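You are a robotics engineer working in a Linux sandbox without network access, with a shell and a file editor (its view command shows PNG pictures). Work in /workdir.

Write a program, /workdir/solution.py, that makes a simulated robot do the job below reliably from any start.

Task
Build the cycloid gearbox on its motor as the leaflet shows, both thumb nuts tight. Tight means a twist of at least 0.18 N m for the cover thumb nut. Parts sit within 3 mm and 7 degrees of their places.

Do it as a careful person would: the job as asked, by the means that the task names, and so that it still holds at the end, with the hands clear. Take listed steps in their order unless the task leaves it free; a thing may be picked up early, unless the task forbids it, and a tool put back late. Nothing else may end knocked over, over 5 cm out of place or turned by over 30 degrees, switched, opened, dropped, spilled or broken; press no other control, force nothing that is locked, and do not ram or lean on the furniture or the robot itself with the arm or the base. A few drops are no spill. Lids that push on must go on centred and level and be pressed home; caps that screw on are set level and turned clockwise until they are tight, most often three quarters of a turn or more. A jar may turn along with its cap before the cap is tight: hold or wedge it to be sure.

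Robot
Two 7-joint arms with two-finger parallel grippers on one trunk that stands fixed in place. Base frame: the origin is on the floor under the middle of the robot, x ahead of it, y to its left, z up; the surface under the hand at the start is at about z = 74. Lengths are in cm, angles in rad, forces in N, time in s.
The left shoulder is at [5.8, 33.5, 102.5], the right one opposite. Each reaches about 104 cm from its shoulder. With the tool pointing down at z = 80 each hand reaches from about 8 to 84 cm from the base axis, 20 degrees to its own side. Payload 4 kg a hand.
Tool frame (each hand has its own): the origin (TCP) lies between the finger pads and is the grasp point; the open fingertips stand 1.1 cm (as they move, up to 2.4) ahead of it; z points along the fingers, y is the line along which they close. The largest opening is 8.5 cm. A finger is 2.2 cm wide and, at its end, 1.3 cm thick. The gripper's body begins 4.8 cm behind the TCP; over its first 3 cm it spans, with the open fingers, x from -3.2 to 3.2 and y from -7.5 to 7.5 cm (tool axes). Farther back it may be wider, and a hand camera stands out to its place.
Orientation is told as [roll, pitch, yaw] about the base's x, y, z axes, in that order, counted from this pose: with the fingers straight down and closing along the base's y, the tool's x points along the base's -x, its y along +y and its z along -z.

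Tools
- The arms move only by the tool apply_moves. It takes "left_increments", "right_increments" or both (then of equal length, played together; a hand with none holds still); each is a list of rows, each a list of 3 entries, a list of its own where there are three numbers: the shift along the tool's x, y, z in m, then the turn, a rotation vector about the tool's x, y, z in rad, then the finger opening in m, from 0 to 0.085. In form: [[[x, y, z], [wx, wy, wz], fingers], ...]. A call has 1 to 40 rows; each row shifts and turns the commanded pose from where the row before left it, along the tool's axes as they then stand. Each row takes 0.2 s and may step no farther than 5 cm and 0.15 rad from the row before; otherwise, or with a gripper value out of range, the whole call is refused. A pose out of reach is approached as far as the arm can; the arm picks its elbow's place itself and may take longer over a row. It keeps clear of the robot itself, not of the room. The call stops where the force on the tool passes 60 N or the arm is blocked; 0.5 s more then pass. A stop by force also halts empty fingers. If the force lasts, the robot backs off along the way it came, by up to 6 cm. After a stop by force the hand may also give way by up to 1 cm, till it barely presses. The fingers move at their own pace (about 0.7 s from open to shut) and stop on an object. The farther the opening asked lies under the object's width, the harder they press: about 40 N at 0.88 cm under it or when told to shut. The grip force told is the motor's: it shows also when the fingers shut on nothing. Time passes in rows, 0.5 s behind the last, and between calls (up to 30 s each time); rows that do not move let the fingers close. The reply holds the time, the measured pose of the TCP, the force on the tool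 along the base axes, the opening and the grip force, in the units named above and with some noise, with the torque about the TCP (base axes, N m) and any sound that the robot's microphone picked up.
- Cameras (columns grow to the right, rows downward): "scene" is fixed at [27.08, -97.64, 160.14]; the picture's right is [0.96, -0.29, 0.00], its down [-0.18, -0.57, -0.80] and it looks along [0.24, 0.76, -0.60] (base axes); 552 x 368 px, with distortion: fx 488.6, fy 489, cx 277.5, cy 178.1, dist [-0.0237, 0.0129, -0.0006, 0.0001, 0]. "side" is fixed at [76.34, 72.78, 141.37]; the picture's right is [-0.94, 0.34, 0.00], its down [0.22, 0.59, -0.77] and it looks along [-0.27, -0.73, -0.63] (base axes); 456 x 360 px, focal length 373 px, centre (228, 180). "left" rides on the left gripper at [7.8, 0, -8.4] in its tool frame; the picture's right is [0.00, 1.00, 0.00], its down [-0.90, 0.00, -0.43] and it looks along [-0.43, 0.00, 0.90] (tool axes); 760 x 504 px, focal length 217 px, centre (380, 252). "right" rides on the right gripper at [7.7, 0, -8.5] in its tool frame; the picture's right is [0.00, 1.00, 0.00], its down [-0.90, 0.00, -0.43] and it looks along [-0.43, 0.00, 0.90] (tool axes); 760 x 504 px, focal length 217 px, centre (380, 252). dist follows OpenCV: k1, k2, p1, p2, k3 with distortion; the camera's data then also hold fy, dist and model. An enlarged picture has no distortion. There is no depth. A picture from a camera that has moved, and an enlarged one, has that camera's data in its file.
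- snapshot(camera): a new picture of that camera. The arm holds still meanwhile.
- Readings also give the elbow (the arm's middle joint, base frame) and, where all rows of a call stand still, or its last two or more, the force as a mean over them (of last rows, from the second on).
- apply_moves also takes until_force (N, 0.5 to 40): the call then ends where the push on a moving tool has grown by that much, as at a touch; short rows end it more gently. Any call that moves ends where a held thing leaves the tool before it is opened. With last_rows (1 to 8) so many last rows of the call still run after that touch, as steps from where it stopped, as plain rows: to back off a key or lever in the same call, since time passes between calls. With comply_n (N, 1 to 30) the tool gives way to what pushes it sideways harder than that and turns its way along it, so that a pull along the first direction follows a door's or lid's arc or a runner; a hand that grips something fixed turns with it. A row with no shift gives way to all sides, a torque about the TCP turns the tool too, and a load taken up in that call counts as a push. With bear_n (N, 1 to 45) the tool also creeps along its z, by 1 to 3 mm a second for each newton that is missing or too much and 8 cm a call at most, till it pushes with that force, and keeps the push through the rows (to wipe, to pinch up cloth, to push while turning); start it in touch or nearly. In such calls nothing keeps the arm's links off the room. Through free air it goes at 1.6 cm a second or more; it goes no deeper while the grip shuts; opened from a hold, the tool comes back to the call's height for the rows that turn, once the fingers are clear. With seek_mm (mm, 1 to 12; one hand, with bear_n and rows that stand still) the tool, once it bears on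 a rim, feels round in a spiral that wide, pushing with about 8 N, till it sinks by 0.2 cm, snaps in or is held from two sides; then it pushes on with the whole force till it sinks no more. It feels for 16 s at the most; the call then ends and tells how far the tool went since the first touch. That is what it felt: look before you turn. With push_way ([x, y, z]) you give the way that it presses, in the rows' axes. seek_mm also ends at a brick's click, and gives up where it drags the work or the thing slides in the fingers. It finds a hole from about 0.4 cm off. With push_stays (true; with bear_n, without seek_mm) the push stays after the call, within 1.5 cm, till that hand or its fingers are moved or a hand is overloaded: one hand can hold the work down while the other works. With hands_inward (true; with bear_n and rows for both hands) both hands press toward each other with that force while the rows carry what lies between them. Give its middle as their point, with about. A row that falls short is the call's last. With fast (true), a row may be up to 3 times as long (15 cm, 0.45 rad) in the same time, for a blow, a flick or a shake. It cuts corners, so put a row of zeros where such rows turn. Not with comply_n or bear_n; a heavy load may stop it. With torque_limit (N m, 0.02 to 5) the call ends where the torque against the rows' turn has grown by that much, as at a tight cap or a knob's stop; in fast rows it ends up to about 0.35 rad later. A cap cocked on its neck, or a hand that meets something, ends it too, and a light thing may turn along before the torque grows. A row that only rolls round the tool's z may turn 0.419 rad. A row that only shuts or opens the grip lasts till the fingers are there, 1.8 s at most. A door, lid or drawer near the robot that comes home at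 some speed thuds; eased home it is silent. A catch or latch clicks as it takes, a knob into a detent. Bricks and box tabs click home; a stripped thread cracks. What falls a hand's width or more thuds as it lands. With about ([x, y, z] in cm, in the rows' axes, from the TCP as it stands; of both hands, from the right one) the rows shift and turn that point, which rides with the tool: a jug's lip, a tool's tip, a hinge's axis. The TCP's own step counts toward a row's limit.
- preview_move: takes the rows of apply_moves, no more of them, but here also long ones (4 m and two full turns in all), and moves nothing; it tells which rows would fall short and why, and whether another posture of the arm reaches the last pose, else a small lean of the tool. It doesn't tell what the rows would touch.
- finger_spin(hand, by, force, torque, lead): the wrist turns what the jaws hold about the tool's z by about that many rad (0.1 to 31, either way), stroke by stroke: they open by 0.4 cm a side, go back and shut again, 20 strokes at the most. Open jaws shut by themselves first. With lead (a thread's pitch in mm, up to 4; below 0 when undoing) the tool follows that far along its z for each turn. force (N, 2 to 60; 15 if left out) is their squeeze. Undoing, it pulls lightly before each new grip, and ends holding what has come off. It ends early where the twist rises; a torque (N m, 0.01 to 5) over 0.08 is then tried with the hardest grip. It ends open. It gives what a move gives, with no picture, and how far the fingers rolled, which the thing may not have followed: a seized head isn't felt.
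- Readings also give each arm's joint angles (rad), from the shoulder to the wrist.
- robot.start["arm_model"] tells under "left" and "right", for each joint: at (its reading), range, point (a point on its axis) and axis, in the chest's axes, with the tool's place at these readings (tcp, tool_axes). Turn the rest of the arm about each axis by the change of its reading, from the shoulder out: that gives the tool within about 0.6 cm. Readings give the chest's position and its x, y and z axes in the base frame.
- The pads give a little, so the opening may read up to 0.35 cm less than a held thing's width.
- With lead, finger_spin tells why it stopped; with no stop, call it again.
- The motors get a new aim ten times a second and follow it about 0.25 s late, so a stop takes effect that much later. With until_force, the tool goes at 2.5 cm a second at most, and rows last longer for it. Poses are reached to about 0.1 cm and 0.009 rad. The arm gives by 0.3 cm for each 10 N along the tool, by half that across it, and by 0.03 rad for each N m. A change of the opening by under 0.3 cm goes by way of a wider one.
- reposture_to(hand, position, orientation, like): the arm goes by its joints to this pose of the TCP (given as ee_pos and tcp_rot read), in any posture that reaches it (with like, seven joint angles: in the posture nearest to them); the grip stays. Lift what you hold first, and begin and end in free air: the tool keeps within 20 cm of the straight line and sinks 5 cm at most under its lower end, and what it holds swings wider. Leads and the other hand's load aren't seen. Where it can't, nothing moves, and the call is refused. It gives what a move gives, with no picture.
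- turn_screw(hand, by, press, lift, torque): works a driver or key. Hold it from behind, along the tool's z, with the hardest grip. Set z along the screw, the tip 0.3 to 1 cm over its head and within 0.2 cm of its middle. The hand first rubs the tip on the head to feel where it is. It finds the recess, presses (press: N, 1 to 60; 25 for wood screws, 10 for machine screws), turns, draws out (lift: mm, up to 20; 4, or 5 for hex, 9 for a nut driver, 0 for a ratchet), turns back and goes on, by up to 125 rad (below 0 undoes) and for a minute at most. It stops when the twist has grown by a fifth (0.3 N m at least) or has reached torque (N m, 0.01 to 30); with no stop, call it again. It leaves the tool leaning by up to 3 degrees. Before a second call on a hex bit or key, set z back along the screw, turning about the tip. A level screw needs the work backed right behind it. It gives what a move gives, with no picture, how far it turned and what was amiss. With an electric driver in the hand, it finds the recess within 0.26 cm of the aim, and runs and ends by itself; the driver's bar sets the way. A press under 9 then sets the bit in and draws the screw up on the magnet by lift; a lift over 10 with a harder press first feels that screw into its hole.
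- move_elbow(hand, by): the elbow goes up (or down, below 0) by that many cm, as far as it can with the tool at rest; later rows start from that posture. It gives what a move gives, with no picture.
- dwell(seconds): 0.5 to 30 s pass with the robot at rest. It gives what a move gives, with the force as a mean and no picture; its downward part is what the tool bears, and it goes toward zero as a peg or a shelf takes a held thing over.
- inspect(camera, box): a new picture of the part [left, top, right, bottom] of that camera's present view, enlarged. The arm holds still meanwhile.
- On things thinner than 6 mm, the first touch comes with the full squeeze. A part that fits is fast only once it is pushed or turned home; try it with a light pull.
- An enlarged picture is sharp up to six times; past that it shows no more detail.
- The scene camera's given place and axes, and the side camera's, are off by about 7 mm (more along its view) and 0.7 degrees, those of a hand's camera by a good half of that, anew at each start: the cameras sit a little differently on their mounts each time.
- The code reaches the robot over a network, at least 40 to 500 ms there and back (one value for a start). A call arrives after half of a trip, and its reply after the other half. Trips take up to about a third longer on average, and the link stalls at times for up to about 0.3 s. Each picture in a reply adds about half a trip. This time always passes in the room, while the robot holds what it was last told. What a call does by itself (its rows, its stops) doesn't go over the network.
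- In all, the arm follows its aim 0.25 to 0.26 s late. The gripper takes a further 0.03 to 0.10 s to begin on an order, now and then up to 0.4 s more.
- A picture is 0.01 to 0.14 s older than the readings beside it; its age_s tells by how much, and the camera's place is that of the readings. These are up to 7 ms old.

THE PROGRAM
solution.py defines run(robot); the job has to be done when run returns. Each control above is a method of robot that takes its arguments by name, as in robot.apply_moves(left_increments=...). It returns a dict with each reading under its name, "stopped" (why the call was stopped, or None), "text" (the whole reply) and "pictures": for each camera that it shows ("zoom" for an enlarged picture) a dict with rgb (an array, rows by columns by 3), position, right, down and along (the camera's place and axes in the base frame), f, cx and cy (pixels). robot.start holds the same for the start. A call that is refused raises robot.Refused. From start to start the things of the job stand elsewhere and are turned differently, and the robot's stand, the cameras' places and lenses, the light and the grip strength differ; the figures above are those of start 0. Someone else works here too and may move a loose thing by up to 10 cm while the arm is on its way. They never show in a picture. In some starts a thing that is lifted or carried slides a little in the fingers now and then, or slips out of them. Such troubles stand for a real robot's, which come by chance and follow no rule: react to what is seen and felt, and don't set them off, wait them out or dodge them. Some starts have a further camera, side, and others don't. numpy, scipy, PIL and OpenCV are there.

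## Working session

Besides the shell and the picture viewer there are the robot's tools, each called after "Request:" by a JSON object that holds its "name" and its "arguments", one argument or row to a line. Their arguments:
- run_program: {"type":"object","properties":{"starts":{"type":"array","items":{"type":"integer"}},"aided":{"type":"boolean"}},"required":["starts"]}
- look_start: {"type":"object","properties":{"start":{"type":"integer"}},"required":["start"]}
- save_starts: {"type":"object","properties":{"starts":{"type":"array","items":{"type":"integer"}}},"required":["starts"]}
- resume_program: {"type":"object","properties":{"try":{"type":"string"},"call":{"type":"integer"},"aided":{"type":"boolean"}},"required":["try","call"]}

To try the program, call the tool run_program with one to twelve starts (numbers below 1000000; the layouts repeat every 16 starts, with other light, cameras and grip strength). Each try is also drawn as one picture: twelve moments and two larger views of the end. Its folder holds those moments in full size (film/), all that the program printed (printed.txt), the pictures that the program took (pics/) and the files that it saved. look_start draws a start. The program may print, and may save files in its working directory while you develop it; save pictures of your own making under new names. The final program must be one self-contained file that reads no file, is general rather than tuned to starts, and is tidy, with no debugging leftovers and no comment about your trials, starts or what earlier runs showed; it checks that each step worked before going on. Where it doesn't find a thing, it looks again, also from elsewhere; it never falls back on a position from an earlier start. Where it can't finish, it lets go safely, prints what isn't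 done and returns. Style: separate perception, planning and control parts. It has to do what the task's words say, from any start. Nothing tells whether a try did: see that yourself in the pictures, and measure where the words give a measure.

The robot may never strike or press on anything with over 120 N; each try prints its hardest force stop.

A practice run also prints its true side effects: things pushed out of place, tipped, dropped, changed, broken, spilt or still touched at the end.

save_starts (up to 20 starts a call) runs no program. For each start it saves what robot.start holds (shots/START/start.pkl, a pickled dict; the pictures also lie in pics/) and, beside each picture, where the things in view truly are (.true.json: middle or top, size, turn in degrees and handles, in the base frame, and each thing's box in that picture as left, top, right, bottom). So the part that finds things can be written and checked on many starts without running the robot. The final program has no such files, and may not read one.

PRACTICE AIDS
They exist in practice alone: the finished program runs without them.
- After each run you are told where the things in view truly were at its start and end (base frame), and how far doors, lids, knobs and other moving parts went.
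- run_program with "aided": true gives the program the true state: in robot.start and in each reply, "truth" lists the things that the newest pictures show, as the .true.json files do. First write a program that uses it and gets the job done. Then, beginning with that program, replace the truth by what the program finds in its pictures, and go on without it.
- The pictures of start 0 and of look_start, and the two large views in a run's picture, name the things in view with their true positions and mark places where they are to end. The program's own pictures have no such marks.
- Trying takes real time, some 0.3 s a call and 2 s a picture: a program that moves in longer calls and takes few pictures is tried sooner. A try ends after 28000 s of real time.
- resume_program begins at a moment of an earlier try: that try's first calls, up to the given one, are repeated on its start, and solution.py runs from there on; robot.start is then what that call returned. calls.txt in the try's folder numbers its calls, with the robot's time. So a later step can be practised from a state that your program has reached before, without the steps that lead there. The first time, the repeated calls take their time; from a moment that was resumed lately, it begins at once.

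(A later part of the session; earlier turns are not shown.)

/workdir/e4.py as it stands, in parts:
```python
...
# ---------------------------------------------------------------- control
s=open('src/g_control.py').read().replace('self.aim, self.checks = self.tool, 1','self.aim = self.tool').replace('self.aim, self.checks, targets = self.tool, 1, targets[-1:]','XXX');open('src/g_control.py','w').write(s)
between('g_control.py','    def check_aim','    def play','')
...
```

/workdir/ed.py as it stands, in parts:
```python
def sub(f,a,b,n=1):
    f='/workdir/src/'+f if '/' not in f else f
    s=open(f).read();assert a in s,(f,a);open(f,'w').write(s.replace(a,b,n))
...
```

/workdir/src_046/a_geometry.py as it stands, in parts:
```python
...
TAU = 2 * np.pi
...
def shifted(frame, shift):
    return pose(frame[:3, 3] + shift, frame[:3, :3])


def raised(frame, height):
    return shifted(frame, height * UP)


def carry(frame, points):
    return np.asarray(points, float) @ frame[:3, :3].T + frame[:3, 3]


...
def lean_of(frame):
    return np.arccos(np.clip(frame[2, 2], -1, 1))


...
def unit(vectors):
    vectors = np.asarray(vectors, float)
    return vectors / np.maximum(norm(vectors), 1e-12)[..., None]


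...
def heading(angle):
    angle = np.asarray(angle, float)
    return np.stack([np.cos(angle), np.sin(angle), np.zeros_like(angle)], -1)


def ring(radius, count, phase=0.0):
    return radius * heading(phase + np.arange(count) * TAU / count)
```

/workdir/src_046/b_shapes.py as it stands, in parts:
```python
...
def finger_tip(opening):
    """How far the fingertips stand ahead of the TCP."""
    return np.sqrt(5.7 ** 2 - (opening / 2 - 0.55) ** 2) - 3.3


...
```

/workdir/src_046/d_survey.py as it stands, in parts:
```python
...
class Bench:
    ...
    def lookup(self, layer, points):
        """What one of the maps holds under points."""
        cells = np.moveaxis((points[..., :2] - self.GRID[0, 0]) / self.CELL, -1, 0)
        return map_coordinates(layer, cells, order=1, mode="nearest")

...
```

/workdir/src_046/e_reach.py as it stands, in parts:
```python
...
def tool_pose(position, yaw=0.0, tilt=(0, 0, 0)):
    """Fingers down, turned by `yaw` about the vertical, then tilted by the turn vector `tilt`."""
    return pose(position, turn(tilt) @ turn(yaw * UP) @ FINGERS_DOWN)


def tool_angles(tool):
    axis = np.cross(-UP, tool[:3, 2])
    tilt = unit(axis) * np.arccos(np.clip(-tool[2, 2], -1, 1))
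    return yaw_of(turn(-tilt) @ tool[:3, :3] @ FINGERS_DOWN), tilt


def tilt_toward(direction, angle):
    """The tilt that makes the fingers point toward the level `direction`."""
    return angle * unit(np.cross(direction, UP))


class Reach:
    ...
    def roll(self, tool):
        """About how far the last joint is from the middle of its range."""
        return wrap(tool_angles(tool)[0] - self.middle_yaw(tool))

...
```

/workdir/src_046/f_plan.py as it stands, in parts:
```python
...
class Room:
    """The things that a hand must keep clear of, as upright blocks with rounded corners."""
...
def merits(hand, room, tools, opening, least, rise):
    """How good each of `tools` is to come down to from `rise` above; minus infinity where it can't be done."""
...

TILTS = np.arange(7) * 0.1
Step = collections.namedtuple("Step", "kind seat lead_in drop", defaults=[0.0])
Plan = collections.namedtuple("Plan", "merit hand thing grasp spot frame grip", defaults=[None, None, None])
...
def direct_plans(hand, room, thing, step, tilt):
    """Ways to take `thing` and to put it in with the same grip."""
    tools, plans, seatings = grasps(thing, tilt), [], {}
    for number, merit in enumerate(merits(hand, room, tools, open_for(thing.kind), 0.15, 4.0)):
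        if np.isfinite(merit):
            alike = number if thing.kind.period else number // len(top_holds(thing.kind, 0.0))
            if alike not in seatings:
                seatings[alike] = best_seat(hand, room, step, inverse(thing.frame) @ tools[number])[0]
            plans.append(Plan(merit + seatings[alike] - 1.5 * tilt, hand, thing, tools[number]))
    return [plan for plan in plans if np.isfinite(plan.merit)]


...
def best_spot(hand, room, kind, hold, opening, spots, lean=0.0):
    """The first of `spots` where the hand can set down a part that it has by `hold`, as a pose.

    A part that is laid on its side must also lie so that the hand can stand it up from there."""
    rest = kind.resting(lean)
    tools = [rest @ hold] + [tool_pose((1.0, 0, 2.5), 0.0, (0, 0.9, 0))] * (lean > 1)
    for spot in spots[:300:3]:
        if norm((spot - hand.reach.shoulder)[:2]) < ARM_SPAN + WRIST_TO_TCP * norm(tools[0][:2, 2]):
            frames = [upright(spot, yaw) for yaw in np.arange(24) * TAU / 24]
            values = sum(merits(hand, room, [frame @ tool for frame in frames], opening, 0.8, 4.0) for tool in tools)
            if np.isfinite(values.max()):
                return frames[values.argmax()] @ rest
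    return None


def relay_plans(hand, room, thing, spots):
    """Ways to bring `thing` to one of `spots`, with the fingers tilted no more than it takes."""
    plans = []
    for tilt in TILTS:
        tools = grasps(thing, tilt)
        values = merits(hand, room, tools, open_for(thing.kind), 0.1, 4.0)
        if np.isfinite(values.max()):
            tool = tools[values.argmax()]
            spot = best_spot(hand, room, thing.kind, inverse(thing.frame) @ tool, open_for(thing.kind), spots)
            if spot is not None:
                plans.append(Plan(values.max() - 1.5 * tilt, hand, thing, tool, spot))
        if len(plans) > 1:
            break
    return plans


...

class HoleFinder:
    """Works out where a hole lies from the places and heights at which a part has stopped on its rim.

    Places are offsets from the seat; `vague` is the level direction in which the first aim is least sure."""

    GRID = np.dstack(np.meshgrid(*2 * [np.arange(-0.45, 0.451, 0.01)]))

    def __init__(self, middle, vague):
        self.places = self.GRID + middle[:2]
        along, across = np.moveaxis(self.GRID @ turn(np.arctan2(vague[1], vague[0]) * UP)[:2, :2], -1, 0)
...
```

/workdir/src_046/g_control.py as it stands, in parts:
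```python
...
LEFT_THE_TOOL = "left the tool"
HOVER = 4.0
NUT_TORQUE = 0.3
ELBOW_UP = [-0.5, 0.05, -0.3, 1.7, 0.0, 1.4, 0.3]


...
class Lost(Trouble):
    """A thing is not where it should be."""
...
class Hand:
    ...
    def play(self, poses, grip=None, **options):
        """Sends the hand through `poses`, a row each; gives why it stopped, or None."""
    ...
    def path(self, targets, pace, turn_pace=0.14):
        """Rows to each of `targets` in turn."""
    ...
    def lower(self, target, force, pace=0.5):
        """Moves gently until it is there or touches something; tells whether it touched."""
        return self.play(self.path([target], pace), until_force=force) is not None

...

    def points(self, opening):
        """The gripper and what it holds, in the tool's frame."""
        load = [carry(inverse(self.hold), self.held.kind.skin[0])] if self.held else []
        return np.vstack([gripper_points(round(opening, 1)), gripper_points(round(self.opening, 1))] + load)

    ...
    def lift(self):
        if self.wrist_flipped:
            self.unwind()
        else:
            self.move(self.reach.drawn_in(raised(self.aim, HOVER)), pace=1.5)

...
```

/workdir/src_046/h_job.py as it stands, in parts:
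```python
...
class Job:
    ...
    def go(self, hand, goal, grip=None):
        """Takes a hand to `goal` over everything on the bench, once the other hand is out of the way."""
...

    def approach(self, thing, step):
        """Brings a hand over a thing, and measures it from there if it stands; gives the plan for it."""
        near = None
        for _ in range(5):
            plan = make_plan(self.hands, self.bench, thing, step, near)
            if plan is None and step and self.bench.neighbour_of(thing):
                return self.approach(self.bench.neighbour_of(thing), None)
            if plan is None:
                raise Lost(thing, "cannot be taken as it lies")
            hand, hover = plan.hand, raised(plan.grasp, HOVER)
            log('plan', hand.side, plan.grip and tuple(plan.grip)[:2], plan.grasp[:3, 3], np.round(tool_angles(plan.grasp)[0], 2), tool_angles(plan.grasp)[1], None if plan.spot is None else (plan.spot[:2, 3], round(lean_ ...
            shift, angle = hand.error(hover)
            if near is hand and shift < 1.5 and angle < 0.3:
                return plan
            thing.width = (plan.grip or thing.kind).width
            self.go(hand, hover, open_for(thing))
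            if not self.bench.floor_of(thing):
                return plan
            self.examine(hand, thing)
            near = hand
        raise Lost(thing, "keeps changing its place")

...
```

View /workdir/m.png

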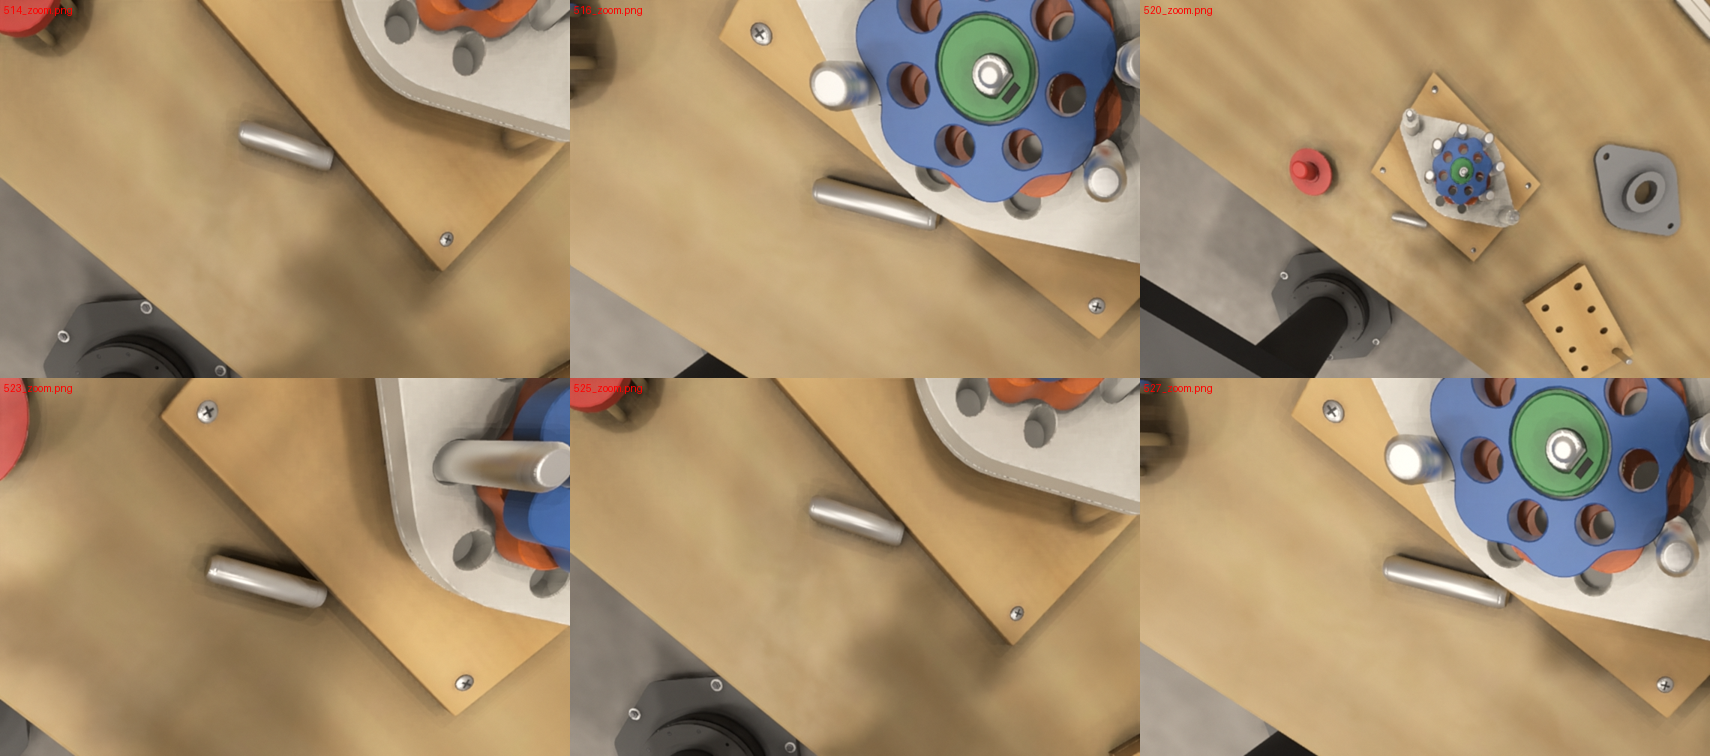

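```bash
cd /workdir; python3 - <<'E'
from ed import sub
f='src/f_plan.py';g='src/g_control.py';h='src/h_job.py'
sub(f,'''class HoleFinder:
''','''def ways_out(room, thing):
    """Shifts along the bench that give a hemmed-in thing more room, the best first.

    A part that lies on its side may only go along its axis, so that it does not start to roll."""
    skin, axis = carry(thing.frame, thing.kind.skin[0]), unit(thing.frame[:3, 2] * [1, 1, 0])
    lengths, ways = np.arange(13.0), []
    for direction in (axis, -axis) if abs(lean_of(thing.frame) - np.pi / 2) < 0.6 else ring(1.0, 12):
        places = skin + lengths[:, None, None] * direction
        gaps, margins = room.gaps(places).min(1), room.bench.lookup(room.bench.margin, places).min(1)
        free = np.minimum.accumulate((gaps > min(gaps[0], 0.5) - 0.3) & (margins > min(margins[0], 3.0) - 0.3))
        space = np.minimum(np.minimum(gaps, margins - 2.0), 3.0)
        gains = np.where(free, space - space[0] - 0.1 * lengths, 0.0)
        ways += [(gain, length * direction) for gain, length in zip(gains, lengths) if gain > 0.3]
    return [shift for _, shift in sorted(ways, key=lambda way: -way[0])]


def drag_plan(hands, bench, thing):
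    """A hand, its pose with the shut fingertips on top of a thing, and the shift that draws it out; or None."""
    room, skin = Room(bench, thing), carry(thing.frame, thing.kind.skin[0])
    top = skin[skin[:, 2] > skin[:, 2].max() - 0.05].mean(0)
    for tilt, shift in itertools.product(TILTS, ways_out(room, thing)[:8]):
        tools = [tool_pose((0, 0, 0), yaw, tilt_toward(heading(yaw), sign * tilt))
                 for yaw in np.arange(24) * TAU / 24 for sign in (1, -1)]
        tools = [shifted(tool, top - carry(tool, (0, 0, finger_tip(0.0)))) for tool in tools]
        values = np.array([sum(merits(hand, room, [shifted(tool, part * shift) for tool in tools], 0.0, 0.0, HOVER)
                               for part in (0, 0.5, 1)) for hand in hands])
        if np.isfinite(values.max()):
            which, number = np.unravel_index(values.argmax(), values.shape)
            return hands[which], tools[number], shift
    return None


class HoleFinder:
''')
sub(f,'TILTS = np.arange(7) * 0.1\n','HOVER = 4.0\nTILTS = np.arange(7) * 0.1\n')
sub(g,'HOVER = 4.0\n','')
sub(g,'''    def points(self, opening):
''','''    def drag(self, start, shift):
        """Comes down to about `start` and, bearing lightly on what it meets there, moves by `shift`."""
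        if self.lower(raised(start, -0.5), 2, 0.25):
            self.play(3 * [self.aim] + self.path([shifted(self.aim, shift)], 0.25), bear_n=DRAG_FORCE)
            log('dragged', self.tool[:3, 3] - start[:3, 3], self.force)  # DBG
        self.aim = self.tool
        self.lift()

    def points(self, opening):
''')
sub(g,'NUT_TORQUE = 0.3\n','NUT_TORQUE = 0.3\nDRAG_FORCE = 4.0\n')
sub(h,'''            if plan is None:
                raise Lost(thing, "cannot be taken as it lies")
''','''            if plan is None:
                self.draw_out(thing)
                raise Lost(thing, "could not be taken as it lay")
''')
sub(h,'''    def approach(self, thing, step):
''','''    def draw_out(self, thing):
        """Draws a thing that leaves the fingers no room into the open, if there is a way."""
        plan = drag_plan(self.hands, self.bench, thing)
        if plan:
            hand, start, shift = plan
            log('drag', hand.side, start[:3, 3], tool_angles(start), shift)  # DBG
            self.go(hand, raised(start, HOVER), 0.0)
            hand.drag(start, shift)
            thing.frame = shifted(thing.frame, shift)

    def approach(self, thing, step):
''')
E
sed -i 's/0.15, 4.0)):/0.15, HOVER)):/; s/opening, 0.8, 4.0) for tool/opening, 0.8, HOVER) for tool/; s/0.1, 4.0)$/0.1, HOVER)/' src/f_plan.py; grep -n "4\.0" src/f_plan.py; cat dev.py | head -40; ls runs/046_start122/pics/*.png | head -26 | xargs -n1 basename | tr '\n' ' '; tail -42 runs/046_start122/calls.txt | tr '\n' ';'
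```

```text
6:            (-3.2, 3.2, 0.0, 4.0, -4.8, 5.0, 0.7), (-5.7, -3.0, 0.0, 2.5, -8.3, 3.7, 0.7),
7:            (4.0, 9.9, 0.0, 2.0, -8.0, 3.5, 0.7), (-4.7, 7.6, 0.0, 4.7, -14.0, 8.0, 2.0)]
180:HOVER = 4.0
253:    merit = np.minimum(np.minimum(gaps, space - kind.radius), 4.0) - 0.05 * norm(spots - origin)
import glob,pickle,json,sys
exec(''.join(open(f).read() for f in sorted(glob.glob('/workdir/src/[a-h]_*.py'))))
from mos import mos
np.set_printoptions(suppress=True,precision=3,linewidth=160)
def load(f): return pickle.load(open(f,'rb'))
def overlay(v,items,s=2,crop=True,pad=25,size=None):
    im=cv2.resize(v.rgb[:,:,::-1],None,fx=s,fy=s,interpolation=cv2.INTER_CUBIC);al=[]
    for it in items:
        o=Outline(v,*it);al.append(o.pixels)
        for u in o.pixels: cv2.circle(im,(int(round((u[0]+.5)*s-.5)),int(round((u[1]+.5)*s-.5))),1,(255,0,255),-1)
    al=np.vstack(al)
    if crop and len(al):
        a=np.maximum((al.min(0)-pad)*s,0).astype(int);b=((al.max(0)+pad)*s).astype(int);im=im[a[1]:b[1],a[0]:b[0]]
    if size: k=size/max(im.shape[:2]);im=cv2.resize(im,None,fx=k,fy=k,interpolation=cv2.INTER_AREA)
    return im
def V(run,n):
    d=load(glob.glob(f'/workdir/runs/{run}{"" if "start" in run else "*"}/v{n:03d}.pkl')[0]);d['rgb']=cv2.imdecode(d['png'],cv2.IMREAD_UNCHANGED)
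    v=View(d,d['mount'],d['tool']);v.d=d;return v
def truth(start):
    T={}
    for f in glob.glob(f'/workdir/shots/{start%16}/pics/*.true.json'):
        for t in json.load(open(f))['things']: T[(t['name'],tuple(t['centre']))]=t
    return list(T.values())
000_left.png 000_right.png 000_scene.png 000_side.png 006_zoom.png 008_zoom.png 011_zoom.png 014_zoom.png 018_zoom.png 021_zoom.png 024_zoom.png 026_zoom.png 029_zoom.png 031_zoom.png 034_zoom.png 036_zoom.png 039_zoom.png 041_zoom.png 045_zoom.png 048_zoom.png 050_zoom.png 053_zoom.png 055_zoom.png 058_zoom.png 060_zoom.png 063_zoom.png 436 1010.0 s inspect;437 1013.4 s apply_moves;438 1016.1 s apply_moves;439 1017.4 s apply_moves;440 1019.4 s apply_moves;441 1022.2 s apply_moves;442 1025.0 s apply_moves;443 1026.1 s apply_moves;444 1028.2 s apply_moves;445 1035.1 s apply_moves;446 1037.1 s apply_moves;447 1039.8 s apply_moves;448 1040.1 s inspect;449 1044.3 s apply_moves;450 1044.6 s inspect;451 1046.9 s apply_moves;452 1048.4 s apply_moves;453 1048.7 s inspect;454 1051.0 s apply_moves;455 1051.2 s inspect;456 1065.6 s apply_moves;457 1067.5 s apply_moves;458 1069.9 s apply_moves;459 1070.2 s inspect;460 1074.6 s apply_moves;461 1074.9 s inspect;462 1077.2 s apply_moves;463 1077.6 s inspect;464 1080.0 s apply_moves;465 1080.2 s inspect;466 1094.8 s apply_moves;467 1096.7 s apply_moves;468 1099.1 s apply_moves;469 1099.4 s inspect;470 1104.0 s apply_moves;471 1104.2 s inspect;472 1106.5 s apply_moves;473 1106.8 s inspect;474 1109.1 s apply_moves;475 1109.4 s inspect;476 1125.7 s apply_moves;477 1127.3 s apply_moves;
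```

Request:
{"name": "save_starts", "arguments": {
  "starts": [122]
}}

```text
shots/122: start.pkl, pics/000_scene.true.json, pics/000_right.true.json, pics/000_left.true.json, pics/000_side.true.json
```

```bash
cd /workdir && ls && cmp solution.py final_046.py && echo same && wc -l src/*.py && cat mk.sh final.sh && diff -r src src_046
```

```text
__pycache__
an1.py
an2.py
an3.py
an4.py
an5.py
an6.py
an7.py
an8.py
benches.pkl
cal0.npy
cal1.npy
dbg.py
dev.py
e1.py
e2.py
e3.py
e4.py
e5.py
e6.py
e7.py
ed.py
final.sh
final_044.py
final_046.py
fitdim.py
geo.py
holds.py
lg.sh
lib0.py
m.png
m45.png
mk.sh
mont.py
mos.py
pics
probe.py
probe_cam.py
probe_drop.py
probe_edge.py
probe_flip.py
probe_lat.py
probe_map.py
probe_nut.py
probe_play.py
probe_twist.py
probe_undo.py
runs
shots
show.py
show2.py
solution.py
src
src_027
src_028
src_029
src_031
src_033
src_035
src_036
src_039
src_040
src_041
src_044
src_046
start0
t1.py
t10.py
t11.py
t12.py
t13.py
t14.py
t15.py
t16.py
t17.py
t18.py
t19.py
t2.py
t20.py
t21.py
t22.py
t23.py
t24.py
t25.py
t26.py
t27.py
t28.py
t29.py
t3.py
t30.py
t31.py
t32.py
t33.py
t34.py
t35.py
t36.py
t37.py
t38.py
t39.py
t4.py
t40.py
t41.py
t42.py
t43.pkl
t43.py
t44.py
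t45.py
t46.out
t46.py
t47.py
t48.py
t49.py
t5.py
t50.py
t51.py
t52.py
t6.py
t7.py
t8.py
t9.py
v
same
    94 src/a_geometry.py
   271 src/b_shapes.py
   343 src/c_vision.py
   317 src/d_survey.py
    87 src/e_reach.py
   430 src/f_plan.py
   303 src/g_control.py
   374 src/h_job.py
  2219 total
#!/bin/bash
cat src/[a-h]_*.py dbg.py ${1:-probe.py} > solution.py; python3 -m py_compile solution.py && python3 -m pyflakes solution.py 2>/dev/null | head
#!/bin/bash
cat src/[a-h]_*.py | grep -v '# DBG$' | python3 -c "import sys;sys.stdout.write(sys.stdin.read().rstrip()+'\n')" > solution.py
python3 -m py_compile solution.py; python3 -m pyflakes solution.py; awk 'length>120{print FILENAME": "FNR": "length}' solution.py; grep -n 'log(\|dbg\|DBG\|_time' solution.py
diff -r src/f_plan.py src_046/f_plan.py
180d179
< HOVER = 4.0
230c229
<     for number, merit in enumerate(merits(hand, room, tools, open_for(thing.kind), 0.15, HOVER)):
---
>     for number, merit in enumerate(merits(hand, room, tools, open_for(thing.kind), 0.15, 4.0)):
266c265
<             values = sum(merits(hand, room, [frame @ tool for frame in frames], opening, 0.8, HOVER) for tool in tools)
---
>             values = sum(merits(hand, room, [frame @ tool for frame in frames], opening, 0.8, 4.0) for tool in tools)
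277c276
<         values = merits(hand, room, tools, open_for(thing.kind), 0.1, HOVER)
---
>         values = merits(hand, room, tools, open_for(thing.kind), 0.1, 4.0)
319c318
<         values = merits(hand, room, [frame @ hold for _, hold in holds], open_for(grip), 0.1, HOVER)
---
>         values = merits(hand, room, [frame @ hold for _, hold in holds], open_for(grip), 0.1, 4.0)
356,387d354
< 
< 
< def ways_out(room, thing):
<     """Shifts along the bench that give a hemmed-in thing more room, the best first.
< 
<     A part that lies on its side may only go along its axis, so that it does not start to roll."""
<     skin, axis = carry(thing.frame, thing.kind.skin[0]), unit(thing.frame[:3, 2] * [1, 1, 0])
<     lengths, ways = np.arange(13.0), []
<     for direction in (axis, -axis) if abs(lean_of(thing.frame) - np.pi / 2) < 0.6 else ring(1.0, 12):
<         places = skin + lengths[:, None, None] * direction
<         gaps, margins = room.gaps(places).min(1), room.bench.lookup(room.bench.margin, places).min(1)
<         free = np.minimum.accumulate((gaps > min(gaps[0], 0.5) - 0.3) & (margins > min(margins[0], 3.0) - 0.3))
<         space = np.minimum(np.minimum(gaps, margins - 2.0), 3.0)
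<         gains = np.where(free, space - space[0] - 0.1 * lengths, 0.0)
<         ways += [(gain, length * direction) for gain, length in zip(gains, lengths) if gain > 0.3]
<     return [shift for _, shift in sorted(ways, key=lambda way: -way[0])]
< 
< 
< def drag_plan(hands, bench, thing):
<     """A hand, its pose with the shut fingertips on top of a thing, and the shift that draws it out; or None."""
<     room, skin = Room(bench, thing), carry(thing.frame, thing.kind.skin[0])
<     top = skin[skin[:, 2] > skin[:, 2].max() - 0.05].mean(0)
<     for tilt, shift in itertools.product(TILTS, ways_out(room, thing)[:8]):
<         tools = [tool_pose((0, 0, 0), yaw, tilt_toward(heading(yaw), sign * tilt))
<                  for yaw in np.arange(24) * TAU / 24 for sign in (1, -1)]
<         tools = [shifted(tool, top - carry(tool, (0, 0, finger_tip(0.0)))) for tool in tools]
<         values = np.array([sum(merits(hand, room, [shifted(tool, part * shift) for tool in tools], 0.0, 0.0, HOVER)
<                                for part in (0, 0.5, 1)) for hand in hands])
<         if np.isfinite(values.max()):
<             which, number = np.unravel_index(values.argmax(), values.shape)
<             return hands[which], tools[number], shift
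<     return None
diff -r src/g_control.py src_046/g_control.py
5a6
> HOVER = 4.0
7d7
< DRAG_FORCE = 4.0
151,158d150
< 
<     def drag(self, start, shift):
<         """Comes down to about `start` and, bearing lightly on what it meets there, moves by `shift`."""
<         if self.lower(raised(start, -0.5), 2, 0.25):
<             self.play(3 * [self.aim] + self.path([shifted(self.aim, shift)], 0.25), bear_n=DRAG_FORCE)
<             log('dragged', self.tool[:3, 3] - start[:3, 3], self.force)  # DBG
<         self.aim = self.tool
<         self.lift()
diff -r src/h_job.py src_046/h_job.py
145,154d144
<     def draw_out(self, thing):
<         """Draws a thing that leaves the fingers no room into the open, if there is a way."""
<         plan = drag_plan(self.hands, self.bench, thing)
<         if plan:
<             hand, start, shift = plan
<             log('drag', hand.side, start[:3, 3], tool_angles(start), shift)  # DBG
<             self.go(hand, raised(start, HOVER), 0.0)
<             hand.drag(start, shift)
<             thing.frame = shifted(thing.frame, shift)
< 
163,164c153
<                 self.draw_out(thing)
<                 raise Lost(thing, "could not be taken as it lay")
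---
>                 raise Lost(thing, "cannot be taken as it lies")
```

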